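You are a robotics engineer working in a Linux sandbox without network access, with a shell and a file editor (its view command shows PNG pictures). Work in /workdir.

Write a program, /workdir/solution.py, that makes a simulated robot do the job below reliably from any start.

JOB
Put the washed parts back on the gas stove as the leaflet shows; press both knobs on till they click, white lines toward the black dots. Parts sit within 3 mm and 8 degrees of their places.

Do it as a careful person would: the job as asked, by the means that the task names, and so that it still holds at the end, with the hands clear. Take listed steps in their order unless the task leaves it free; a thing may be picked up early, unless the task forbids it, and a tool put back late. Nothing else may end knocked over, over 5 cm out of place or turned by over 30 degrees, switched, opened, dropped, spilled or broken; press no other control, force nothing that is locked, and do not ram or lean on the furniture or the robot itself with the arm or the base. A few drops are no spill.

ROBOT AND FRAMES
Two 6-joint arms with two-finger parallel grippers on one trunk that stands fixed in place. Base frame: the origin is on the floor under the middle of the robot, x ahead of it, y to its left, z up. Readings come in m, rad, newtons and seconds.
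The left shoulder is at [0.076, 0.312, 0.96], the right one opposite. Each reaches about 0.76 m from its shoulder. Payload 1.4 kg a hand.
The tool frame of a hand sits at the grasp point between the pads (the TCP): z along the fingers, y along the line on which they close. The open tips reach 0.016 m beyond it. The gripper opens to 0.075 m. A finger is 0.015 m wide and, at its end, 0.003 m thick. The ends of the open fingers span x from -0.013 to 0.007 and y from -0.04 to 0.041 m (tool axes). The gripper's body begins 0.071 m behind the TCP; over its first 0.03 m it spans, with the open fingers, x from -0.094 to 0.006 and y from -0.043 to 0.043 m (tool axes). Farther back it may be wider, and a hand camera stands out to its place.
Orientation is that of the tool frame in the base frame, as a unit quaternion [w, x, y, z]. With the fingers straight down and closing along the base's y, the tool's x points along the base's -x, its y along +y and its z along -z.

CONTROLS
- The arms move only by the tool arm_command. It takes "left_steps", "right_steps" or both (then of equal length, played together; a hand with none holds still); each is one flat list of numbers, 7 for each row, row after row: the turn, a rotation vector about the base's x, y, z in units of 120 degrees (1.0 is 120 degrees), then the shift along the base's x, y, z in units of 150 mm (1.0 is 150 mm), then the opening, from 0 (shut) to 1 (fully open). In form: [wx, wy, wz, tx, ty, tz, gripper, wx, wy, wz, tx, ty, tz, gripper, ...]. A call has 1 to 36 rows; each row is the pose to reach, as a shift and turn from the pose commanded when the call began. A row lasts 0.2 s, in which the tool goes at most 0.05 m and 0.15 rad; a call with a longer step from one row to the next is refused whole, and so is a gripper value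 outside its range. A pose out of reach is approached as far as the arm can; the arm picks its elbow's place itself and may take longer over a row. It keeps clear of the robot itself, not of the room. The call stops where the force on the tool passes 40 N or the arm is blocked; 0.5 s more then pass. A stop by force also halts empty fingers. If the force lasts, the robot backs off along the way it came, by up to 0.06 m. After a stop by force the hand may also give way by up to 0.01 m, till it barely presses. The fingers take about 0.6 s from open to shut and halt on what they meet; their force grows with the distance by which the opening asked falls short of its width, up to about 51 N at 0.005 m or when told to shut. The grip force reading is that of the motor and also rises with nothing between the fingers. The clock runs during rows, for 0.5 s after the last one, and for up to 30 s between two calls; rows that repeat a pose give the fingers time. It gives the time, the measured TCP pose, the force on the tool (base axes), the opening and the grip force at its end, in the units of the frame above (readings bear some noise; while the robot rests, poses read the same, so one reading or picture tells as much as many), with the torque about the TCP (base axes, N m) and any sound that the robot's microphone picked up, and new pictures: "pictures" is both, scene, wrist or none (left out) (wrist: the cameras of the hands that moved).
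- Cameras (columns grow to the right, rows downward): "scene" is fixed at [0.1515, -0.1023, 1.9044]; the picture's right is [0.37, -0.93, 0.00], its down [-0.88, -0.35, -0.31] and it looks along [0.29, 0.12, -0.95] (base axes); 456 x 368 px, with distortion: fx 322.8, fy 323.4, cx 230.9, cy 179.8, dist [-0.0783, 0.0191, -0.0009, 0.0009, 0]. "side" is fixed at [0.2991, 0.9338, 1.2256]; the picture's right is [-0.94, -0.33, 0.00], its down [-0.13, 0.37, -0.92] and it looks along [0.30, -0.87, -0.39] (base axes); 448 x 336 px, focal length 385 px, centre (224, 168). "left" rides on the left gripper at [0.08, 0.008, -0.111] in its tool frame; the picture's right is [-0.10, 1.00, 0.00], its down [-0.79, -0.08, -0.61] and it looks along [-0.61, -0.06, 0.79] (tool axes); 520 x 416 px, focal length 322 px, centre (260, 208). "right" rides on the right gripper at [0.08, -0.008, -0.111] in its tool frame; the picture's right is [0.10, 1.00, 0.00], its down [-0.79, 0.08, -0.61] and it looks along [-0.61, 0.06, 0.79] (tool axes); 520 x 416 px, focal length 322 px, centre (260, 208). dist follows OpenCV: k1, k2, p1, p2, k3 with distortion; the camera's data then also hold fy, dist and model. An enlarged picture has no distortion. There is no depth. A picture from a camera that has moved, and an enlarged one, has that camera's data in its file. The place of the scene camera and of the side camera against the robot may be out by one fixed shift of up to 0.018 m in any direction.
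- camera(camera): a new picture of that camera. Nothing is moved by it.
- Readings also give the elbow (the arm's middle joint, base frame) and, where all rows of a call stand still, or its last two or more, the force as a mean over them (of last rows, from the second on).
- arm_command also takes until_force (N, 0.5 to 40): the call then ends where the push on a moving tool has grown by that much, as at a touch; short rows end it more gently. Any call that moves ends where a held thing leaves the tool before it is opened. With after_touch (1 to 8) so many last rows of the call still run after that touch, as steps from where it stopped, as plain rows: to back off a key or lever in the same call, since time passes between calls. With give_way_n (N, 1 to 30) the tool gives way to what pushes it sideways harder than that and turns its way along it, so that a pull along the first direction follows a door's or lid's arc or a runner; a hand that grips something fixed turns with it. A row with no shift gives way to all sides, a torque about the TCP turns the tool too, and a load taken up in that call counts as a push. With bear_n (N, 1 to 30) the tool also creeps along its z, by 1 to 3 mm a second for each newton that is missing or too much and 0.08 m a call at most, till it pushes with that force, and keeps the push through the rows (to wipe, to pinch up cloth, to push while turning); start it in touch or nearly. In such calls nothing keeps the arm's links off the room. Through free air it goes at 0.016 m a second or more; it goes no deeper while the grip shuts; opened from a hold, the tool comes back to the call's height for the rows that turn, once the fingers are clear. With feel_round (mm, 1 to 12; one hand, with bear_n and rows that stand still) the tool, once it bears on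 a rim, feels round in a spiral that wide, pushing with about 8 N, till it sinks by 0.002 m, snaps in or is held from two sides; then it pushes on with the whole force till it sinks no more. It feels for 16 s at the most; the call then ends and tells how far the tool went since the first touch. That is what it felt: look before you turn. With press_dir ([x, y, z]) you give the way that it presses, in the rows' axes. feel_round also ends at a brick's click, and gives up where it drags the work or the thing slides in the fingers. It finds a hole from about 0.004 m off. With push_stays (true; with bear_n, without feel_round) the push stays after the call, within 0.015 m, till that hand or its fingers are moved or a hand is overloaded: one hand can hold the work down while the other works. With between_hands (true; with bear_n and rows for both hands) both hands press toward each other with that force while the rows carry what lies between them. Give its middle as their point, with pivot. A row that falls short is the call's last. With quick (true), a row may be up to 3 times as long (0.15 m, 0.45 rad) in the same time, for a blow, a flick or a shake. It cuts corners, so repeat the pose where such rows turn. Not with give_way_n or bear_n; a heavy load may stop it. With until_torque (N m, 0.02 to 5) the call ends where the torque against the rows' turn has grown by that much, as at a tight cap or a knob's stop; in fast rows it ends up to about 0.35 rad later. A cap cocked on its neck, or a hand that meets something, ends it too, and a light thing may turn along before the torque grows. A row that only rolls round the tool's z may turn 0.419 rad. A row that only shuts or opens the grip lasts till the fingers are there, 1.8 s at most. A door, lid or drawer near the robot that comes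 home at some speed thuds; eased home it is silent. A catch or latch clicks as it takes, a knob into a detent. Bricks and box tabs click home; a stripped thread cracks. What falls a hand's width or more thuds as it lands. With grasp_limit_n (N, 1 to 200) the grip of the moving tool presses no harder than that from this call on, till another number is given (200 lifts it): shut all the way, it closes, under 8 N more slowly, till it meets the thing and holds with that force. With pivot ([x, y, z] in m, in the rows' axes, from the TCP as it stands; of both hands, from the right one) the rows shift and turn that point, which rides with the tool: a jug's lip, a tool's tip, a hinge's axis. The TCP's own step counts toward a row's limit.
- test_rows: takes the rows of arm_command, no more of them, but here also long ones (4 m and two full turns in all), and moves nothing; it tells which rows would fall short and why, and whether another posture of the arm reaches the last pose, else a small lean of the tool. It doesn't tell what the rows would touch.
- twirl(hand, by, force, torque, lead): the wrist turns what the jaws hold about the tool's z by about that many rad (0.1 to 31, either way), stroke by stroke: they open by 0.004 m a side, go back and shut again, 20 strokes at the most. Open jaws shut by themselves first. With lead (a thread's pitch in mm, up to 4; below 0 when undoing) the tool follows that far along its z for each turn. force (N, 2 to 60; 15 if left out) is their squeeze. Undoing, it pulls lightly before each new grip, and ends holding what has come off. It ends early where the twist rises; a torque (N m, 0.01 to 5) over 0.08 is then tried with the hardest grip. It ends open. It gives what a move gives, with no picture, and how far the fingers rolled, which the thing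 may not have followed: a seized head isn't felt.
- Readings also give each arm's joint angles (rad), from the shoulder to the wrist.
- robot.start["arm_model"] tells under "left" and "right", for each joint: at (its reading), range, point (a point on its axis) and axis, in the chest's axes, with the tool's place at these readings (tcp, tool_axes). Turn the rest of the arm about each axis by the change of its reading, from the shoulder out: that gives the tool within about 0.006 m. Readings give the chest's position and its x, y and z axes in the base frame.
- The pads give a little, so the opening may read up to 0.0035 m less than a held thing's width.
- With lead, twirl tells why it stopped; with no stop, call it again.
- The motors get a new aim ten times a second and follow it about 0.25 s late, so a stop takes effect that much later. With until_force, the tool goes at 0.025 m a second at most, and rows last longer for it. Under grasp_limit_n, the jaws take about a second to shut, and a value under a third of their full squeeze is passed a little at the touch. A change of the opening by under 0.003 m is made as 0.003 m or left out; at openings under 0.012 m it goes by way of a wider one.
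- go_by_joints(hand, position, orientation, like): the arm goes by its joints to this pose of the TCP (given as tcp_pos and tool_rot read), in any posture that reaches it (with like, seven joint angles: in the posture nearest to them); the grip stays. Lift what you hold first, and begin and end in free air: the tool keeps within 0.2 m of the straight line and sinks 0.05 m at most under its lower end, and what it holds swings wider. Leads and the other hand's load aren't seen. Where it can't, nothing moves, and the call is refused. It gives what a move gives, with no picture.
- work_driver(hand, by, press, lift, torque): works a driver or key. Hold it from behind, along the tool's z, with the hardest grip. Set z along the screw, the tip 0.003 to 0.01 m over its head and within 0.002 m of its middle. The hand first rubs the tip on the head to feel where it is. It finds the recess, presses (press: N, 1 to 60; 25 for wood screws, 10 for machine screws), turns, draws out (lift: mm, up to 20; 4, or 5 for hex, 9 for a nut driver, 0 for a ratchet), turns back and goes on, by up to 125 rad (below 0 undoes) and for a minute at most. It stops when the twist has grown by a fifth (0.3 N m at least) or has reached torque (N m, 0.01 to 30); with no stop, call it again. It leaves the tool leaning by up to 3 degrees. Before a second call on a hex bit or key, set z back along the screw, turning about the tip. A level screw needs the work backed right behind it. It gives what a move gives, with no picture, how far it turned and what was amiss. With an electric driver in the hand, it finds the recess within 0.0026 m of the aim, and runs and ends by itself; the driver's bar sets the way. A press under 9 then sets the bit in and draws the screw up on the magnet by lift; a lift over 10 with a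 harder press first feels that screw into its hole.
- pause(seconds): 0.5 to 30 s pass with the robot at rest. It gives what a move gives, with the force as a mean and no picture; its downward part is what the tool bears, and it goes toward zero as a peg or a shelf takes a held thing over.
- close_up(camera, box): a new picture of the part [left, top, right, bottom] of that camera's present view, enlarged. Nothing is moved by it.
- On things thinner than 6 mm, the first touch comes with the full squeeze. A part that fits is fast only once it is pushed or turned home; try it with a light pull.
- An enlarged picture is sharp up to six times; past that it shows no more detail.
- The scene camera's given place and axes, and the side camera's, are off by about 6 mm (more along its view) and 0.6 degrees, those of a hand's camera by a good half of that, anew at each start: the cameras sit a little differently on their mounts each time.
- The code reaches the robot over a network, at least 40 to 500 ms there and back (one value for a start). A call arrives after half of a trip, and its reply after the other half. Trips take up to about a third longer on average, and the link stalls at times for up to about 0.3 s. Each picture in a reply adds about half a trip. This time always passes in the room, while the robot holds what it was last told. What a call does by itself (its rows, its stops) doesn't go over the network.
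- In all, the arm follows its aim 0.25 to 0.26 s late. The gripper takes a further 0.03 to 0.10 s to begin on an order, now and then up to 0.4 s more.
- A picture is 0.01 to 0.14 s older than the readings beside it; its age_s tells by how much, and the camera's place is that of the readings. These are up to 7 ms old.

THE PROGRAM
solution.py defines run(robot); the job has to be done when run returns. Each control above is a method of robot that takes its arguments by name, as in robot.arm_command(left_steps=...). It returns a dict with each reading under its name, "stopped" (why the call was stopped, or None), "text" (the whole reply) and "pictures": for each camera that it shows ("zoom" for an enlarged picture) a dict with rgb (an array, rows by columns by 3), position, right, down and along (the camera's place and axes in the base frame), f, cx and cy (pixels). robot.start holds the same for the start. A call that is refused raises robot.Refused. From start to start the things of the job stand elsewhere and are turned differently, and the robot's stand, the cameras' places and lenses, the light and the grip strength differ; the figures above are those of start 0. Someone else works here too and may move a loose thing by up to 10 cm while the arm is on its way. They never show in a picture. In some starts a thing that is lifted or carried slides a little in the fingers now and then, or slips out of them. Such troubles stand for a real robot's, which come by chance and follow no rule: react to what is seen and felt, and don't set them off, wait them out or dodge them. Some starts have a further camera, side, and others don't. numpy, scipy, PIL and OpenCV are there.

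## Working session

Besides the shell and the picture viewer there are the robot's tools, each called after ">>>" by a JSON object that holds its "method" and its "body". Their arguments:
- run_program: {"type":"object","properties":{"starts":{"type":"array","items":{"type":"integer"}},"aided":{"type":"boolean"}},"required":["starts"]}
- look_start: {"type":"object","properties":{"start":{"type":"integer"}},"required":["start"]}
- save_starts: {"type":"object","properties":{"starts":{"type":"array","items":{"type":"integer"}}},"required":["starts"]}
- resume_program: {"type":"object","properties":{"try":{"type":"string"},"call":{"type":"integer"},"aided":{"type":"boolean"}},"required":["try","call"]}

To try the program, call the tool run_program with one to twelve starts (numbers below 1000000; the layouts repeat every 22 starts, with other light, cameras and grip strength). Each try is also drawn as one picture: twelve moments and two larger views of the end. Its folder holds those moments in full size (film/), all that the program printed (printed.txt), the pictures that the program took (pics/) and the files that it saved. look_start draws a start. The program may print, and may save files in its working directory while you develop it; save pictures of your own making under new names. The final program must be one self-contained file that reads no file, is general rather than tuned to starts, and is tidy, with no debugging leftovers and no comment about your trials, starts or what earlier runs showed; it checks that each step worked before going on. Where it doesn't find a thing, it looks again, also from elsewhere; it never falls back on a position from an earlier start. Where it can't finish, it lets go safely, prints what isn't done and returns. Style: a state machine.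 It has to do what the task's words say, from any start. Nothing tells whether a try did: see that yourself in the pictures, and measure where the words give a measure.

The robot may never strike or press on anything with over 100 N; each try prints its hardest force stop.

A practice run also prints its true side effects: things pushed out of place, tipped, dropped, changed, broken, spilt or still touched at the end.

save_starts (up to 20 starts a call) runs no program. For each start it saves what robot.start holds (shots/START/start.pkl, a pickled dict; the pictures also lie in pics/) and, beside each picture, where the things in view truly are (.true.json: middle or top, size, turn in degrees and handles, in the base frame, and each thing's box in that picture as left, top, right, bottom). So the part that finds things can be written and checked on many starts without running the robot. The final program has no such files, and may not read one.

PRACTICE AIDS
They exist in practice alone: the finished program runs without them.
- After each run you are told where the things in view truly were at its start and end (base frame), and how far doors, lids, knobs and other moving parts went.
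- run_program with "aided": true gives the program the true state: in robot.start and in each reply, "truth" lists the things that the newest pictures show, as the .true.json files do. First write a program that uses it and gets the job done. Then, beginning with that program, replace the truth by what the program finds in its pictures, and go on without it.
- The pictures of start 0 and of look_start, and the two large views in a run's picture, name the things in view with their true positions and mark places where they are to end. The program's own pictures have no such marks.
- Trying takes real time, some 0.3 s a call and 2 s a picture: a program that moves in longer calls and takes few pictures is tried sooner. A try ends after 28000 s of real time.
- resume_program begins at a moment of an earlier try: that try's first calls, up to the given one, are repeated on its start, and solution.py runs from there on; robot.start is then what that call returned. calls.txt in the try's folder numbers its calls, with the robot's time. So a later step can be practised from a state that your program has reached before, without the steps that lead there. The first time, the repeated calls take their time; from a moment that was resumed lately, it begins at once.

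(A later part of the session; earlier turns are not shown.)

```bash
cd /workdir; cat src/d_vision.py src/e_terrain.py
```

```text
# ---------------------------------------------------------------- seeing

COLOUR_MIX = np.array([[1, 1, 1], [2.2, 0, -2.2], [-1.2, 2.4, -1.2]], np.float32) / 3


class View:
    """One picture, its camera's pose in the world, and what stands in front of the camera."""

    def __init__(self, picture, correction=np.eye(4), screens=()):
        u, _, v = np.linalg.svd(np.stack([picture["right"], picture["down"], picture["along"]], 1))
        self.reported = pose(picture["position"], u @ v)
        self.camera = correction @ self.reported
        self.focal = picture["f"]
        self.centre = np.array([picture["cx"], picture["cy"]]) - 0.5
        self.rgb = np.asarray(picture["rgb"])
        self.size = np.array(self.rgb.shape[1::-1])
        self.screens = list(screens)
        self._slopes = {}
        self._fields = {}

    @property
    def eye(self):
        return self.camera[:3, 3]

    def project(self, points):
        local = (points - self.eye) @ self.camera[:3, :3]
        return self.focal * local[..., :2] / np.maximum(local[..., 2:], 0.01) + self.centre

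    def ray(self, pixel):
        direction = self.camera[:3, :3] @ np.r_[(pixel - self.centre) / self.focal, 1]
        return direction / length(direction)

    def on_level(self, pixel, z):
        ray = self.ray(pixel)
        return self.eye + ray * (z - self.eye[2]) / ray[2]

    def inside(self, pixels, border=3):
        return np.all((pixels > border) & (pixels < self.size - 1 - border), -1)

    def scale(self, point):
        """Pixels per metre at a point."""
        return self.focal / max((point - self.eye) @ self.camera[:3, 2], 0.03)

    def colours(self, points):
        """The logarithm of the picture's colour at each point."""
        pixels = self.project(points).astype(np.float32)
        return np.log(cv2.remap(self.rgb, pixels[None], None, cv2.INTER_LINEAR)[0] + 25.0)

    def slopes(self, blur):
        """Colour gradients along the columns and the rows, scaled by the picture's own grain."""
        if blur not in self._slopes:
            colours = cv2.GaussianBlur(np.log(self.rgb + np.float32(25)) @ COLOUR_MIX.T, (0, 0), blur)
            du, dv = (cv2.Sobel(colours, -1, *order) / 8 for order in ((1, 0), (0, 1)))
            grain = np.median(np.sqrt(np.sum(du[::3, ::3] ** 2 + dv[::3, ::3] ** 2, 2)))
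            unit = 2.0 * grain + 0.006 / blur
            self._slopes[blur] = du / unit, dv / unit
        return self._slopes[blur]

    def field(self, shrink):
        """Edge directions as doubled angles, smoothed and thinned out by a whole factor."""
        if shrink not in self._fields:
            du, dv = self.slopes(1.0 if shrink < 3 else 1.6)
            uu, vv, uv = np.sum(du * du, 2), np.sum(dv * dv, 2), np.sum(du * dv, 2)
            directions = np.dstack([uu - vv, 2 * uv]) / (uu + vv + 2.0)[..., None]
            smooth = cv2.GaussianBlur(directions, (0, 0), 0.7 * shrink)
            self._fields[shrink] = np.ascontiguousarray(smooth[::shrink, ::shrink]) * max(1.0, 0.45 * shrink)
        return self._fields[shrink]

    def visible_edges(self, shape, T):
        """A shape's edge points and tangents, in its own frame, that this picture should show."""
        points, tangents = shape.edges(apply(inverse(T), self.eye))
        world = apply(T, points)
        keep = self.inside(self.project(world)) & ((world - self.eye) @ self.camera[:3, 2] > 0.03)
        for screen, place, margin in self.screens:
            back = inverse(place)
            keep[keep] = ~screen.hides(apply(back, world[keep]), apply(back, self.eye), margin)
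        return points[keep], tangents[keep]

    def trace(self, T, points, tangents):
        """Pixels of edge points and the edges' normals there."""
        pixels = self.project(apply(T, points))
        run = self.project(apply(T, points + 0.1 * MM * tangents)) - pixels
        return pixels, np.c_[-run[:, 1], run[:, 0]] / (np.linalg.norm(run, axis=1)[:, None] + 1e-12)

    def profiles(self, pixels, normals, offsets, blur):
        """How strong an edge of the right direction is at each offset along each normal."""
        spots = (pixels[:, None] + offsets[:, None] * normals[:, None]).astype(np.float32)
        du, dv = (cv2.remap(s, spots, None, cv2.INTER_LINEAR) for s in self.slopes(blur))
        nu, nv = normals[:, 0, None, None], normals[:, 1, None, None]
        across, along = np.sum((du * nu + dv * nv) ** 2, 2), np.sum((dv * nu - du * nv) ** 2, 2)
        return np.sqrt(np.maximum(across - 3 * along, 0))

    def nearest_edges(self, pixels, normals, window):
        """Offset to the most likely edge along each normal, and the faith in it from 0 to 1."""
        stride = max(0.75, window / 8)
        offsets = np.arange(-int(window / stride) - 2, int(window / stride) + 3) * stride
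        strength = self.profiles(pixels, normals, offsets, 1.0 if window < 12 else 1.6)
        before, middle, after = strength[:, :-2], strength[:, 1:-1], strength[:, 2:]
        peaks = (middle > before) & (middle >= after)
        exact = offsets[1:-1] + stride * np.where(peaks, 0.5 * (after - before) / (2 * middle - before - after + 1e-9), 0)
        faith = peaks * middle ** 2 / (middle ** 2 + 1.5) * np.exp(-2.0 * (exact / window) ** 2)
        best = np.arange(len(pixels)), np.argmax(faith * (middle + 1e-6) ** 0.25, 1)
        return exact[best], faith[best]


@dataclass
class Fit:
    pose: np.ndarray
    score: float = 0.0          # share of the expected edges that are really there
    merit: float = 0.0          # millimetres of edge explained, less a toll for all that is expected
    information: np.ndarray = field(default_factory=lambda: np.zeros((6, 6)))
    toll: float = 0.0           # for what is known to speak against it

    @property
    def credit(self):
        """The merit, less the toll and another for lying aslant, which loose parts seldom do."""
        return self.merit - self.toll - 12 * np.sin(tilt_of(self.pose))

    @property
    def covariance(self):
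        return np.linalg.inv(self.information + np.diag(spread(50, 50, 30, 30) ** -2))


def refine(shape, start, views, sigma, prior=None, window=3 * MM, rounds=9):
    """Pull a shape's edges onto the pictures' edges, held to the prior pose by sigma."""
    T, prior = start, start if prior is None else prior
    stiffness = np.diag(sigma ** -2.0) if sigma.ndim == 1 else np.linalg.inv(sigma)
    for index in range(rounds):
        if index % 3 == 0:
            samples = [view.visible_edges(shape, T) for view in views]
        information, pull, seen = np.zeros((6, 6)), np.zeros(6), []
        for view, (points, tangents) in zip(views, samples):
            if len(points) < 8:
                continue
            scale = view.scale(apply(T, points.mean(0)))
            finest = max(1.6, 0.45 * MM * scale)
            widest = max(finest, window * scale)
            width = widest * (finest / widest) ** min(1.0, index / max(rounds - 3, 1))
            pixels, normals = view.trace(T, points, tangents)
            offsets, faith = view.nearest_edges(pixels, normals, width)
            world = apply(T, points)
            local = (world - view.eye) @ view.camera[:3, :3]
            rate = np.c_[normals, -np.sum(normals * local[:, :2], 1) / local[:, 2]] * view.focal / local[:, 2:]
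            rate = rate @ view.camera[:3, :3].T
            jacobian = np.c_[rate, np.cross(world - T[:3, 3], rate)]
            weights = faith / (0.3 * width) ** 2 * min(1.0, 60 / len(points))
            information += jacobian.T @ (weights[:, None] * jacobian)
            pull += jacobian.T @ (weights * offsets)
            seen.append((pixels / (scale * MM), faith))
        if not seen:
            return Fit(T)
        T = nudged(T, np.linalg.solve(information + stiffness, pull + stiffness @ difference(prior, T)))
    shares = np.concatenate([edge_shares(spots) for spots, _ in seen])
    faith = np.concatenate([faith for _, faith in seen])
    return Fit(T, float(faith.mean()), float(shares @ (faith - 0.3)), information)


def edge_shares(spots, blur=1.3):
    """The length of edge that each spot stands for, where edges that coincide count once."""
    pairs = cKDTree(spots).query_pairs(3 * blur, output_type="ndarray")
    nearness = np.exp(-0.5 * np.sum((spots[pairs[:, 0]] - spots[pairs[:, 1]]) ** 2, 1) / blur ** 2)
    return blur * np.sqrt(2 * np.pi) / (1 + np.bincount(pairs.ravel(), np.repeat(nearness, 2), len(spots)))


def best_fit(shape, starts, views, sigma, window, prior=None):
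    fits = [refine(shape, T, views, sigma, prior, window) for T in starts]
    return max(fits, key=lambda fit: fit.merit, default=Fit(np.eye(4)))


def polish(shape, fit, views, sigma, hop, tries, prior=None):
    """Shake a fit out of a near miss: restart it from random poses that look much the same."""
    for step in np.random.default_rng(0).normal(size=(tries, 6)) * hop:
        start = nudged(fit.pose, step)
        for _, shift in best_shifts(shape, start, views[0], 3 * hop[0], 1.2 * MM):
            other = refine(shape, swung(start, views[0], shift), views, sigma, prior, 2 * MM)
            fit = other if other.merit > fit.merit else fit
    return fit


def best_shifts(shape, T, view, reach, cell, count=1):
    """Slide a shape's outline over a picture: the best (score, pixel shift) pairs."""
    points, tangents = view.visible_edges(shape, T)
    if len(points) < 12:
        return []
    scale = view.scale(apply(T, points.mean(0)))
    shrink = int(np.clip(round(cell * scale), 1, 12))
    pixels, normals = view.trace(T, points, tangents)
    cells = np.round(pixels / shrink).astype(int)
    low = cells.min(0)
    stencil = np.zeros((*(cells.max(0) - low + 1)[::-1], 2), np.float32)
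    doubled = np.c_[normals[:, 0] ** 2 - normals[:, 1] ** 2, 2 * normals[:, 0] * normals[:, 1]]
    np.add.at(stencil, (cells[:, 1] - low[1], cells[:, 0] - low[0]), doubled / len(cells))
    radius = min(int(reach * scale / shrink) + 1, int(view.size[0] / shrink))
    padded = cv2.copyMakeBorder(view.field(shrink), *[radius] * 4, cv2.BORDER_CONSTANT)
    area = padded[low[1]:low[1] + stencil.shape[0] + 2 * radius, low[0]:low[0] + stencil.shape[1] + 2 * radius]
    scores = cv2.matchTemplate(area, stencil, cv2.TM_CCORR)
    found = []
    for _ in range(count):
        _, score, _, at = cv2.minMaxLoc(scores)
        found.append((score, (np.array(at) - radius) * shrink))
        cv2.circle(scores, at, 4, -1.0, -1)
    return found


def swung(T, view, shift):
    """A pose turned about the camera so that its picture moves by the pixel shift."""
    pixel = np.clip(view.project(T[:3, 3]), 0, view.size)
    R = turn(np.cross(view.ray(pixel), view.ray(pixel + shift)))
    return pose(view.eye - R @ view.eye, R) @ T

# ---------------------------------------------------------------- room to move

class Terrain:
    """A map of heights over the table, for finding how near points come to anything on it."""
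    CELL = 2 * MM
    CORNER = np.array([0.1, -0.9])
    SIZE = (500, 900)
    RADII = np.array([0, 1, 2, 3, 5, 8, 12])

    def __init__(self, level):
        self.heights = np.full(self.SIZE, level, np.float32)

    def cells(self, points):
        index = np.rint((points[..., :2] - self.CORNER) / self.CELL).astype(int)
        return np.clip(index[..., 0], 0, self.SIZE[0] - 1), np.clip(index[..., 1], 0, self.SIZE[1] - 1)

    def add_slab(self, corners):
        mask = np.zeros(self.SIZE, np.uint8)
        cv2.fillConvexPoly(mask, np.stack(self.cells(corners)[::-1], 1).astype(np.int32), 1)
        np.maximum(self.heights, corners[:, 2].max(), out=self.heights, where=mask > 0)

    def add_cloud(self, points):
        np.maximum.at(self.heights, self.cells(points), points[:, 2])

    @cached_property
    def grown(self):
        """The heights with everything made wider by each of the radii."""
        return np.dstack([cv2.dilate(self.heights, cv2.getStructuringElement(cv2.MORPH_ELLIPSE, (2 * r + 1,) * 2))
                          for r in self.RADII])

    @cached_property
    def shrunk(self):
        return cv2.erode(self.heights, np.ones((7, 7), np.uint8))

    def clearance(self, points):
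        """The least distance to the terrain over each set of points; below zero if inside it."""
        above = points[..., 2:] - self.grown[self.cells(points)]
        return np.maximum(above, np.where(self.RADII > 0, (self.RADII - 0.5) * self.CELL, -1)).min((-1, -2))

    def lift(self, points):
        """How far each set of points has to rise to be over all that is near it."""
        return (self.grown[(*self.cells(points), -1)] - points[..., 2]).max(-1)

    def clearance_below(self, points):
        return float((points[:, 2] - self.grown[(*self.cells(points), 1)]).min())

    def drop(self, points):
        """How far the points can fall, edges of the terrain not counted."""
        return float((points[:, 2] - self.shrunk[self.cells(points)]).min())

    def under(self, point):
        return point - UP * self.drop(point[None])
```

```bash
cd /workdir; cat src/g_find.py src/h_plan.py
```

```text
# ---------------------------------------------------------------- finding things

WORK_AREA = (0.33, 0.87), (-0.74, 0.62)
SURVEY_SCALE = 900          # pixels per metre on the table


def survey_boxes(picture):
    """Overlapping parts of the scene camera's view that together cover the work area."""
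    view = View(picture)
    spots = lattice(*WORK_AREA, (TABLE_HEIGHT,), 0.03)
    local = (spots - view.eye) @ view.camera[:3, :3]
    pixels = cv2.projectPoints(local, np.zeros(3), np.zeros(3),
                               np.array([[view.focal, 0, view.centre[0]], [0, view.focal, view.centre[1]], [0, 0, 1]]),
                               np.array(picture.get("dist", np.zeros(5)), float))[0][:, 0]
    half = view.size / 2 * view.scale(spots.mean(0)) / SURVEY_SCALE
    middles = lattice(*zip(half, view.size - half), (0,), 6)[:, :2]
    covers = np.all(abs(middles[:, None] - pixels) < 0.9 * half, 2)
    left, worth, boxes = covers.any(0), 1 / np.maximum(covers.sum(0), 1), []
    while left.any():
        best = np.argmax(covers[:, left] @ worth[left] ** 2)
        left &= ~covers[best]
        boxes.append(np.r_[middles[best] - half, middles[best] + half].tolist())
    return boxes


def mosaic(pictures):
    """Enlarged pictures of one camera, joined into one that looks straight down."""
    tiles = [View(picture) for picture in pictures]
    eye, (xs, ys) = tiles[0].eye, WORK_AREA
    size = np.array([np.ptp(ys) + 0.04, np.ptp(xs) + 0.04]) * SURVEY_SCALE
    whole = View(dict(position=eye, right=(0, -1, 0), down=(-1, 0, 0), along=(0, 0, -1), f=SURVEY_SCALE * (eye[2] - TABLE_HEIGHT),
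                      cx=(ys[1] + 0.02 - eye[1]) * SURVEY_SCALE, cy=(xs[1] + 0.02 - eye[0]) * SURVEY_SCALE,
                      rgb=np.zeros((int(size[1]), int(size[0]), 3), np.float32)))
    grid = np.dstack(np.meshgrid(*map(np.arange, whole.size)))
    rays = np.dstack([(grid - whole.centre) / whole.focal, np.ones(grid.shape[:2])]) @ whole.camera[:3, :3].T
    total, weights = np.zeros_like(whole.rgb), np.full(grid.shape[:2], 1e-6, np.float32)
    for tile in tiles:
        pixels = tile.project(eye + rays).astype(np.float32)
        weight = np.clip(np.minimum(pixels, tile.size - 1 - pixels).min(2), 0, 60) ** 2
        logs = np.log(cv2.remap(tile.rgb, pixels, None, cv2.INTER_CUBIC) + np.float32(25))
        shared = (weight > 4) & (weights > 4)
        if shared.sum() > 500:
            logs += np.median(total[shared] / weights[shared, None] - logs[shared])
        total += logs * weight[..., None]
        weights += weight
    whole.rgb = np.where(weights[..., None] > 0.01, np.exp(total / weights[..., None]) - 25, 100).astype(np.float32)
    return whole


def at_height(T, view, z):
    """A pose slid along the camera's ray to a height."""
    ray = T[:3, 3] - view.eye
    return shifted(T, ray * (z - T[2, 3]) / ray[2])


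def matches(shape, guesses, view, reach, cell):
    """Each guess slid across the picture to where it fits best: (score, pose) pairs, the best first."""
    found = [(score, shifted(T, view.camera[:3, :2] @ shift / view.scale(T[:3, 3])))
             for T in guesses for score, shift in best_shifts(shape, T, view, reach, cell)]
    return sorted(found, key=lambda pair: -pair[0])


def find_stove(view):
    guesses = [pose((0.6, 0, TABLE_HEIGHT + STOVE_HEIGHT + dz), about_z(yaw * DEG))
               for yaw in range(-24, 25, 3) for dz in (-0.02, 0.02)]
    starts = [T for _, T in matches(STOVE, guesses, view, 0.35, 4 * MM)[:4]]
    return best_fit(STOVE, starts, [view], spread(20, 30, 0.01, 3), 8 * MM)


def follow_stove(stove, view):
    """Where the stove stands in a later picture from above, should it have been shoved."""
    guesses = [stove @ pose(rotation=about_z(yaw * DEG)) for yaw in range(-12, 13, 2)]
    starts = [at_height(T, view, stove[2, 3]) for _, T in matches(STOVE, guesses, view, 0.12, 3 * MM)[:2]]
    return best_fit(STOVE, [stove] + starts, [view], spread(20, 0.01, 0.01, 3), 5 * MM)


def refind_stove(stove, views, doubt):
    """Fit the stove in pictures from a camera whose pose is in doubt by this covariance."""
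    sigma, error = spread(20, 20, 4, 4), np.sqrt(np.trace(doubt[:3, :3]))
    fit = refine(STOVE, stove, views, sigma, window=np.clip(2 * error, 2.5 * MM, 8 * MM), rounds=12)
    if fit.score > 0.6 or (fit.score > 0.45 and error < 3 * MM):
        return fit
    steps = np.random.default_rng(0).multivariate_normal(np.zeros(6), doubt + np.diag(spread(2, 2, 0.5, 0.5) ** 2), 80)
    found = [(score, swung(T, views[0], shift)) for T in (nudged(stove, step) for step in steps)
             for score, shift in best_shifts(STOVE, T, views[0], np.clip(2 * error, 0.01, 0.05), 3 * MM)]
    starts = [refine(STOVE, T, views, sigma, window=10 * MM).pose for _, T in sorted(found, key=lambda pair: -pair[0])[:6]]
    return best_fit(STOVE, starts + [fit.pose], views, sigma, 5 * MM)


def find_boards(view, stove):
    """The best fitting board on each side of the stove."""
    boards = []
    for side in (1, -1):
        middle = apply(stove, (-0.04, 0.335 * side, BOARD_HEIGHT - STOVE_HEIGHT))
        guesses = [pose(middle, about_z(yaw_of(stove) + yaw * DEG)) for yaw in range(-30, 31, 2)]
        starts = [T for _, T in matches(BOARD_EDGES, guesses, view, 0.12, 3 * MM)[:5]]
        boards.append(best_fit(BOARD_EDGES, starts, [view], spread(10, 1, 0.01, 3), 6 * MM))
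    return boards


def stances(kind, spot, tilts):
    """The ways in which a part may rest on a spot of the ground, tipped to any side by the tilts."""
    tips = [turn(tilt * DEG * np.array([np.cos(a), np.sin(a), 0])) for tilt in tilts
            for a in np.linspace(0, 2 * np.pi, int(1 + 22 * np.sin(tilt * DEG)), endpoint=False)]
    turns = [R @ about_z(yaw * DEG) for R in tips for yaw in (range(0, 180, 20) if kind is KNOB else (0,))]
    return [pose(spot - np.r_[(R @ kind.middle)[:2], (kind.core.sparse_cloud @ R.T)[:, 2].min()], R) for R in turns]


def white_line_ahead(view, T):
    """Above zero where the knob's fin is brighter at its front end than at its back."""
    ahead, behind = (np.median(view.colours(apply(T, lattice(xs, (-1, 1), (24,)) * MM))) for xs in ((4, 15), (-15, -4)))
    return ahead - behind


def slots_high(kind, view, T):
    """Above zero where the dark slots in a crown's wall lie nearer to its top than to its bottom."""
    eye = apply(inverse(T), view.eye)
    angles = np.arctan2(eye[1], eye[0]) + np.linspace(-0.8, 0.8, 160)
    stripes = []
    for z in (12.3 * MM, 3.7 * MM):
        shades = view.colours(apply(T, np.c_[kind.radius * np.cos(angles), kind.radius * np.sin(angles), z + 0 * angles]))[:, :1]
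        stripes.append(np.mean(abs(shades - cv2.blur(shades, (1, 31)))))
    return np.log(stripes[0] / stripes[1])


def spigot_shows(view, T):
    """How clearly the rim of a cap's spigot is seen, were the cap to lie overturned like this."""
    eye = apply(inverse(T), view.eye)
    a = np.arctan2(eye[1], eye[0]) + np.linspace(-1.5, 1.5, 50)
    pixels, normals = view.trace(T, np.c_[11.5 * np.cos(a), 11.5 * np.sin(a), -5.8 + 0 * a] * MM, np.c_[-np.sin(a), np.cos(a), 0 * a])
    return np.median(view.profiles(pixels, normals, np.linspace(-1.2, 1.2, 9) * MM * view.scale(T[:3, 3]), 1.6).max(1))


def colour_fits(kind, view, T):
    """Whether the picture shows brass if, and only if, the part is a crown."""
    a = np.arange(24) * np.pi / 12
    radius = 0.8 * kind.core.cloud[:, 0].max()
    red, _, blue = np.median(view.colours(apply(T, np.c_[radius * np.cos(a), radius * np.sin(a), 5 * MM + 0 * a])), 0)
    warmth = red - blue + 0.6 * max(red - 5.0, 0)    # glare bleaches the colour
    return warmth > 0.5 or blue > 5.3 if kind in CROWNS else warmth < 0.68


def right_way_up(kind, fit, view, sigma):
    """A fit of a disc, turned over if it looks more like that."""
    over = refine(kind.shape, fit.pose @ pose(UP * (16 if kind in CROWNS else 6.5) * MM, turn([np.pi, 0, 0])), [view], sigma, window=1.5 * MM)
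    upper, lower = sorted((fit, over), key=lambda f: tilt_of(f.pose))
    if kind in CROWNS:
        return lower if slots_high(kind, view, upper.pose) < -0.3 else upper
    if tilt_of(upper.pose) > 55 * DEG:
        return max(upper, lower, key=lambda f: f.merit)
    return lower if spigot_shows(view, lower.pose) > 2.2 else upper


def with_yaw(kind, fit, view, sigma):
    """From a fit of a part's core, the fit of the whole part at its best yaw."""
    if not kind.period:
        return fit
    yaws = (0, 180) if kind is KNOB else range(0, 360, 6)
    guesses = [fit.pose @ pose(rotation=about_z(yaw * DEG)) for yaw in yaws]
    if kind is KNOB:
        fits = [refine(kind.shape, T, [view], sigma, window=1.5 * MM) for T in guesses]
        return max(fits, key=lambda f: f.merit + 30 * white_line_ahead(view, f.pose))
    guesses.sort(key=lambda T: -refine(kind.shape, T, [view], sigma, rounds=1, window=2.5 * MM).merit)
    return best_fit(kind.shape, guesses[:4], [view], sigma, 2.5 * MM)


def mirrored(kind, T, view):
    """A disc tipped the other way about the line of sight, where it looks much the same."""
    top = apply(T, UP * kind.shape.cloud[:, 2].max())
    R = turn(np.pi * (top - view.eye) / length(top - view.eye))
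    return pose(top - R @ top, R) @ T


def recognise(kind, view, guesses, reach, sigma, effort=7):
    """The best fit of a small part near the guesses, marked down if its colour is wrong."""
    starts = [T for _, T in matches(kind.core, guesses, view, reach, 1.5 * MM)[:effort ** 2]]
    fit = best_fit(kind.core, starts, [view], sigma, 3 * MM)
    if not kind.period:
        fit = max(fit, refine(kind.core, mirrored(kind, fit.pose, view), [view], sigma, window=2 * MM), key=lambda f: f.credit)
    fit = with_yaw(kind, polish(kind.core, fit, [view], sigma, np.minimum(spread(3, 5, 7, 5), 1.2 * sigma), 3 * effort), view, sigma)
    return fit if colour_fits(kind, view, fit.pose) else Fit(fit.pose, fit.score / 2, fit.merit / 3)


def track(kind, view, guess, sigma):
    """Fit a part whose pose is known within sigma."""
    starts = [guess] + [swung(guess, view, shift) for _, shift in best_shifts(kind.shape, guess, view, 3 * sigma[0], MM, 2)]
    fit = best_fit(kind.shape, starts, [view], sigma, 2.5 * MM, guess)
    return polish(kind.shape, fit, [view], sigma, 0.7 * sigma, 10, guess)


def peaks(scores, least, gap):
    """The pixels of a map's peaks, the highest first."""
    while True:
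        _, score, _, at = cv2.minMaxLoc(scores)
        if score < least:
            return
        cv2.circle(scores, at, gap, 0.0, -1)
        yield np.array(at, float)


def round_spots(view, level):
    """Pixels at which a picture that looks straight down shows something like a circle."""
    directions = view.field(2)
    scores = np.zeros(directions.shape[:2], np.float32)
    for radius in np.arange(11, 35, 1.5) * MM * view.scale(np.array([*view.eye[:2], level])) / 2:
        v, u = np.mgrid[-20:21, -20:21]
        ring, angle = np.exp(-2 * (np.hypot(u, v) - radius) ** 2), 2 * np.arctan2(v, u)
        match = sum(cv2.filter2D(directions[..., k], -1, ring * wave(angle) / ring.sum()) for k, wave in enumerate((np.cos, np.sin)))
        scores = np.maximum(scores, match)
    return [2 * pixel for pixel in peaks(scores, 0.15, 7)]


class Change:
    """How a picture from above differs from an earlier one."""

    def __init__(self, view, before):
        ratios = cv2.GaussianBlur(np.log(view.rgb + 25) - np.log(before.rgb + 25), (0, 0), 1.5)
        self.view, self.amounts = view, abs(ratios - np.median(ratios, (0, 1))).max(2)

    def at(self, points):
        return cv2.remap(self.amounts, self.view.project(points).astype(np.float32)[None], None, cv2.INTER_LINEAR).mean() > 0.1

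    def spots(self, explained):
        """Pixels at which it differs most, other than round the explained points."""
        amounts = self.amounts.copy()
        for pixel in self.view.project(explained):
            cv2.circle(amounts, tuple(np.rint(pixel).astype(int).tolist()), 7, 0.0, -1)
        return list(peaks(cv2.GaussianBlur(amounts, (0, 0), 8), 0.15, 35))


def find_supports(view, spots, reach):
    """Fits of a pan support round the spots, in a picture that looks straight down."""
    fits = []
    for spot in spots:
        guesses = [pose(spot, about_z(yaw * DEG)) for yaw in range(0, 90, 3)]
        fits += [(SUPPORT, fit_support(T, [view], 6 * MM)) for _, T in matches(SUPPORT.shape, guesses, view, reach, 3 * MM)[:3]]
    return fits


def grounded(kind, T, view, ground):
    """A pose slid along the camera's ray until the part rests on the ground."""
    return at_height(T, view, T[2, 3] - ground.drop(apply(T, kind.shape.sparse_cloud)))


def find_small_parts(view, kinds, spots):
    """Fits of each kind at each spot, as (kind, fit) pairs. A spot that is well explained is done with."""
    found = []
    for spot in spots:
        if not any(fit.merit > 110 and flat_distance(fit.pose[:3, 3], spot) < kind.radius for kind, fit in found):
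            found += [(kind, recognise(kind, view, stances(kind, spot, (0, 30) if kind is KNOB else (0, 25, 50)),
                                       10 * MM, spread(5, 2, 6, 10), 3 if kind is KNOB else 2)) for kind in kinds]
    return found


def search_harder(view, kind, hints, spots):
    """Fits of a part that was missed: however it lies at the hints, which count even if nothing fits, and tipped at the spots."""
    fits = [Fit(stances(kind, spot, (0,))[0], 0, kind.least_merit - rank) for rank, spot in enumerate(hints)]
    if kind is not SUPPORT:
        fits += [recognise(kind, view, stances(kind, spot, range(0, steepest + 1, 20)), 20 * MM, spread(5, 2, 6, 10), 4)
                 for group, steepest in ((hints, 180), (spots, 60)) for spot in group]
    return [(kind, fit) for fit in fits]


def claim_one_thing(kind, T, other, other_pose):
    """Whether two parts at these poses would be the same thing in a picture from above."""
    return (kind is SUPPORT) == (other is SUPPORT) and flat_distance(T[:3, 3], other_pose[:3, 3]) < (0.1 if kind is SUPPORT else 0.033)


def goes_on(kind, other):
    return kind in CAPS and other in CROWNS + BODIES or kind in CROWNS and other in BODIES


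def fit_support(guess, views, reach):
    """Fit a pan support, whose thin bars can hold a fit one edge off, from many starts."""
    sigma = spread(8, 5, 4, 4)
    tips = [np.array([0, 0, 0, x, y, z]) * DEG for x, y, z in itertools.product((-4, 0, 4), (-4, 0, 4), (-2, 0, 2))]
    starts = [T for _, T in matches(SUPPORT.shape, [nudged(guess, tip) for tip in tips], views[0], reach, 2 * MM)[:5]]
    fit = best_fit(SUPPORT.shape, starts, views, sigma, 4 * MM, guess)
    return polish(SUPPORT.shape, fit, views, sigma, spread(3, 3, 2, 1.5), 12, guess)


# ---------------------------------------------------------------- what is where

@dataclass(eq=False)
class Part:
    kind: Kind
    burner: int                 # 1 for the left one, -1 for the right one
    pose: np.ndarray = None     # None while it is in the hand or not found
    seated: bool = False
    clicked: bool = False
    tries: int = 0
    lost_at: list = field(default_factory=list)         # where it left the hand
    not_found_at: list = field(default_factory=list)    # where a hand went for it in vain
    failed: list = field(default_factory=list)          # the grips and twists that have not served

    @property
    def name(self):
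        return f"{self.kind.name} of the {'left' if self.burner > 0 else 'right'} burner"

    @property
    def middle(self):
        return apply(self.pose, self.kind.middle)


class Table:
    """The stove, the boards and the parts, as far as they have been seen."""
    REST = np.array([-0.115, 0, 0])     # free space on the stove's top, where a part can change hands or grips

    def __init__(self, stove, boards):
        self.stove, self.boards = stove, boards
        self.level = stove[2, 3] - STOVE_HEIGHT
        self.parts = [Part(kind, burner) for step in LEAFLET for kind, burner in zip(step, (1, -1))]
        self.first_view, self.first_seen = None, []

    def move_stove(self, stove):
        for part in self.parts:
            if part.seated:
                part.pose = stove @ inverse(self.stove) @ part.pose
        self.stove = stove

    def seat(self, part):
        return self.stove @ pose(np.add(part.kind.seat, (0, part.burner * BURNER_Y * MM, 0)))

    def rest(self, part):
        return self.stove @ pose(self.REST - UP * part.kind.shape.cloud[:, 2].min())

    def in_place(self, part):
        miss = difference(part.pose, self.seat(part))
        askew = abs(wrap(yaw_of(part.pose) - yaw_of(self.stove), part.kind.period)) if part.kind.period else 0
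        if part.kind is KNOB:
            return part.clicked and length(miss[:3]) < 8 * MM
        level = tilt_of(part.pose) < (1.8 if part.kind is SUPPORT else 4) * DEG
        return level and length(miss[:2]) < 7.5 * MM and miss[2] < 1.8 * MM and askew < 7 * DEG

    def beneath(self, part):
        """The parts that this one is stacked on."""
        stacked = part.kind in CROWNS + CAPS
        return [other for other in self.parts if stacked and other.seated and other.burner == part.burner]

    def ground(self):
        """The wide level faces on which a part may lie."""
        terrain = Terrain(self.level)
        terrain.add_slab(apply(self.stove, np.array(PLATE) * MM))
        for board in self.boards:
            terrain.add_slab(apply(board, np.array(BOARD) * MM))
        return terrain

    def terrain(self, *without):
        terrain = self.ground()
        terrain.add_cloud(apply(self.stove, STOVE.cloud))
        for board in self.boards:
            terrain.add_slab(apply(board, np.array(SOCKET) * MM))
        for part in self.parts:
            if part.pose is not None and part not in without:
                terrain.add_cloud(apply(part.pose, part.kind.shape.cloud))
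        return terrain

    def on_stove(self, point):
        x, y, _ = apply(inverse(self.stove), point) / MM
        return PLATE[0][0] < x < PLATE[2][0] and abs(y) < PLATE[2][1]

    def vain_visits(self, kind, T):
        """How often a hand has gone for such a part at this pose and not got it."""
        return sum(flat_distance(apply(T, kind.middle), spot) < 0.025 for part in self.parts if part.kind is kind for spot in part.not_found_at)

    def toll(self, kind, T, change):
        """What speaks against a part at this pose: vain visits, and a picture that is as it was with no such part there."""
        known = any(kind is other and claim_one_thing(kind, T, other, its) for other, its in self.first_seen)
        scenery = not known and not change.at(apply(T, kind.shape.sparse_cloud))
        return kind.least_merit * (0.6 * self.vain_visits(kind, T) + (scenery and bool(self.first_seen)))

    def spots_to_search(self, view, change):
        """Spots on the ground: hints at a part that has moved, and others at which something round lies."""
        ground = self.ground()
        loose = [part for part in self.parts if not part.seated]

        def on_ground(pixel):
            floor = ground.under(view.on_level(pixel, self.level + 0.03))[2]
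            return view.on_level(pixel, floor + 0.018) - 0.018 * UP

        def beside_stove(spot):
            x, y, _ = apply(inverse(self.stove), spot)
            return -0.27 < x < 0.24 and abs(y) < 0.57 and (abs(y) > 0.2 or x < -0.15)

        placed = self.first_seen + [(part.kind, part.pose) for part in self.parts if part.seated]
        explained = np.vstack([np.zeros((0, 3))] + [apply(T, kind.shape.sparse_cloud) for kind, T in placed])
        hints = [on_ground(pixel) for pixel in change.spots(explained)[:4]] + [spot for part in loose for spot in part.lost_at]
        former = [ground.under(part.middle) for part in loose if part.pose is not None]
        rounds = [on_ground(pixel) for pixel in round_spots(view, self.level + 0.026)]
        rounds = [spot for spot in rounds if beside_stove(spot) or any(flat_distance(spot, lead) < 0.05 for lead in hints + former)]
        return hints, rounds[:30] + former

    def share_out(self, found, change):
        """The best of the (kind, fit) pairs that claim no thing twice, one at most for each part that is not seated."""
        chosen, wanted = [], [part.kind for part in self.parts if not part.seated]
        for kind, fit in found:
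            fit.toll = self.toll(kind, fit.pose, change)
        for kind, fit in sorted(found, key=lambda pair: -pair[1].credit):
            rivals = [(other, its.pose) for other, its in chosen]
            rivals += [(part.kind, part.pose) for part in self.parts if part.seated and not goes_on(kind, part.kind)]
            if kind in wanted and not any(claim_one_thing(kind, fit.pose, *rival) for rival in rivals):
                wanted.remove(kind)
                chosen.append((kind, fit))
        return chosen

    def locate(self, view):
        """Give each part that is not seated its likeliest pose, from a picture from above."""
        self.first_view = self.first_view or view
        change = Change(view, self.first_view)
        loose = [part for part in self.parts if not part.seated]
        kinds = list(dict.fromkeys(part.kind for part in loose))
        hints, spots = self.spots_to_search(view, change)
        found = find_small_parts(view, [kind for kind in kinds if kind is not SUPPORT], spots + hints)
        if SUPPORT in kinds:
            sides = [apply(self.stove, (0, 0.4 * side, BOARD_HEIGHT / 2 - STOVE_HEIGHT)) for side in (1, -1)]
            found += find_supports(view, sides, 0.2) + find_supports(view, [self.stove[:3, 3]] if self.first_seen else [], 0.22)
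        seen = [kind for kind, fit in self.share_out(found, change) if kind.shown_by(fit) and fit.credit > 1.3 * kind.least_merit]
        for kind in kinds:
            if seen.count(kind) < sum(part.kind is kind for part in loose):
                print("  searching harder for", kind.name)  #D
                found += search_harder(view, kind, hints, spots)
        chosen = self.share_out(found, change)
        for part in loose:
            part.pose = None
        for kind, fit in sorted(chosen, key=lambda pair: (not self.on_stove(pair[1].pose[:3, 3]), -pair[1].pose[1, 3])):
            part = next(part for part in loose if part.kind is kind and part.pose is None)
            part.pose = grounded(kind, fit.pose, view, self.ground())
            print(f"  found {part.name} s{fit.score:.2f} m{fit.merit:.0f} c{fit.credit:.0f} t{tilt_of(fit.pose)/DEG:.0f}", (difference(part.pose, self.stove)[:3] / MM).round())  #D
        self.first_seen = self.first_seen or [(part.kind, part.pose) for part in loose if part.pose is not None]


# ---------------------------------------------------------------- how to move a part

LEANS, HEADINGS = np.arange(-90, 91, 5), np.arange(0, 360, 10)
YAWS = np.array([pose(rotation=about_z(heading * DEG)) for heading in HEADINGS])
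WRIST_TURNS = np.array([pose(rotation=wrist_rotation(0, *np.array(angles) * DEG))
                        for angles in itertools.product(range(-60, 81, 10), range(-60, 61, 15), range(-105, 106, 15))])
CHANGE_OF_HAND, CHANGE_OF_GRIP, TIPPING = 1.0, 2.5, 9.0     # costs of detours, in the units of an arm's strain


def backed(tools, distance):
    return tools @ pose((0, 0, -distance))


def tool_costs(arm, tools, opening, terrain, rise):
    """How awkward it is to open or shut the hand at each pose, with the way there and away."""
    costs = arm.strain(tools) + 0.3 * (arm.strain(shifted(tools, rise * UP)) + arm.strain(backed(tools, 0.04)))
    fine = np.isfinite(costs)
    if fine.any():
        room = np.min([terrain.clearance(apply(backed(tools[fine], back), hand_cloud(round(opening))))
                       for back in (0, 0.012, 0.03)], 0)
        costs[fine] += np.where(room < -1.5 * MM, np.inf, 2 * np.maximum(1 - room / (6 * MM), 0) ** 2)
    return costs


@lru_cache(None)
def holds(grip, twist=(0, 0)):
    """Tool poses in a part's frame by lean and heading, and what each costs in itself."""
    tools = np.array([YAWS @ grip.tool(0, lean, twist) for lean in LEANS])
    leaning = (LEANS / 70) ** 2 if grip.from_below else np.where(abs(LEANS - 15) <= 55, ((LEANS - 15) / 40) ** 2, np.inf)
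    costs = np.where(np.isin(HEADINGS, grip.headings), grip.cost, np.inf) + leaning[:, None]
    return tools, costs + (twist != (0, 0)) * (0.7 + (length(twist) / 15) ** 2 / 2)


@dataclass
class Grasp:
    arm: Arm
    grip: Grip
    twist: tuple
    opening: float
    tool: np.ndarray            # where the open hand goes, in the part's frame
    shut: np.ndarray            # where it is in that frame once the part has followed the jaws
    cost: float


class Route:
    """Plans how a part gets to its seat: straight there, or by way of the rest on the stove's top."""

    def __init__(self, table, arms, part):
        self.table, self.arms, self.part, kind = table, arms, part, part.kind
        self.origin = table.ground().under(part.middle)
        self.rise = kind.entry + 0.012
        self.places = {"seat": table.seat(part), "rest": table.rest(part)}
        self.around, self.around_seat = table.terrain(part), table.terrain(part, *table.beneath(part))
        self.costs = {(name, arm, grip): self.hold_costs(name, place, arm, grip, (0, 0))
                      for name, place in self.places.items() for arm in arms for grip in kind.grips}
        alike = HEADINGS % round(kind.period / DEG) == 0 if kind.period else HEADINGS >= 0
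        self.remaining = {"seat": np.where(alike, 0, np.inf), "rest": np.full(len(HEADINGS), np.inf)}
        for _ in range(0 if kind is SUPPORT else 2):
            ways = [(self.costs["rest", arm, grip], self.onward(arm, grip) + holds(grip)[1]) for arm in arms for grip in kind.grips]
            self.remaining["rest"] = CHANGE_OF_GRIP + np.min([[(np.roll(there, -k, -1) + on).min() for k in range(len(HEADINGS))]
                                                              for there, on in ways], 0)

    def costs_at(self, name, arm, tools, opening):
        if name != "seat":
            return tool_costs(arm, tools, opening, self.around, self.rise)
        too_flat = np.maximum(np.arccos(np.clip(-tools[:, 2, 2], -1, 1)) / DEG - self.part.kind.lean, 0)
        return tool_costs(arm, tools, opening, self.around_seat, self.rise) + (too_flat / 5) ** 2

    def hold_costs(self, name, place, arm, grip, twist):
        tools, own = holds(grip, twist)
        costs, allowed = own.copy(), np.isfinite(own)
        costs[allowed] = self.costs_at(name, arm, place @ tools[allowed], self.opening(grip, twist))
        return costs

    def opening(self, grip, twist):
        return min(75, grip.opening + 0.5 * length(twist))

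    def onward(self, arm, grip):
        """For each hold, the cost of the best way on from there. The last resort is to let the part tip upright."""
        tools = holds(grip)[0]
        upright_at = np.arctan2(-tools[..., 2, 0], -tools[..., 2, 2])
        tipping = TIPPING + np.maximum(abs(wrap(upright_at - 15 * DEG)) - 55 * DEG, 0) / (6 * DEG)
        return np.min([tipping] + [np.roll(self.costs[name, arm, grip], -k, -1) + cost for name, costs in self.remaining.items()
                                   for k, cost in enumerate(costs)], 0)

    def best_grasp(self, present):
        """The best way to take the part where it lies now; None if it is out of reach."""
        best = None
        for arm, grip in itertools.product(self.arms, self.part.kind.grips):
            onward = self.onward(arm, grip) + CHANGE_OF_HAND * (present not in (arm, None))
            for twist in ((0, 0), *grip.twists):
                tools, own = holds(grip, twist)
                own = own + self.part.failed.count((grip, twist))
                if best is None or (own + onward).min() < best.cost:
                    total = self.hold_costs("origin", self.part.pose, arm, grip, twist) + own + onward
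                    at = np.unravel_index(np.argmin(total), total.shape)
                    if total[at] < (best.cost if best else np.inf):
                        best = Grasp(arm, grip, twist, self.opening(grip, twist), tools[at], holds(grip)[0][at], total[at])
        return best

    def release_costs(self, name, grasp, tools):
        return self.costs_at(name, grasp.arm, tools, grasp.grip.opening)

    def best_place(self, grasp, hold, names):
        """Where to put the part, now that it is held so: the place's name and the part's pose there."""
        options = []
        for name in names:
            costs = self.remaining[name] + self.release_costs(name, grasp, self.places[name] @ YAWS @ hold)
            options.append((costs.min(), name, self.places[name] @ YAWS[np.argmin(costs)]))
        cost, name, place = min(options, key=lambda option: option[0])
        return (name, place) if np.isfinite(cost) else ("rest", self.most_upright(grasp, hold))

    def most_upright(self, grasp, hold):
        """A pose in which the part can be let go so that it tips as upright as this hold allows."""
        kind, options = self.part.kind, []
        for spot in [self.origin] + [apply(self.table.stove, Table.REST)] * (kind is not SUPPORT):
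            azimuth = np.arctan2(*(spot - grasp.arm.base)[1::-1])
            places = pose(rotation=about_z(azimuth)) @ WRIST_TURNS @ inverse(hold)
            lowest = apply(places, kind.shape.sparse_cloud)[..., 2].min(1)
            places = shifted(places, spot - np.c_[apply(places, kind.middle[None])[:, 0, :2], lowest])
            costs = self.release_costs("rest", grasp, places @ hold) + (np.arccos(np.clip(places[:, 2, 2], -1, 1)) / (15 * DEG)) ** 2
            options.append((costs.min(), places[np.argmin(costs)]))
        cost, place = min(options, key=lambda option: option[0])
        return place if np.isfinite(cost) else None
```

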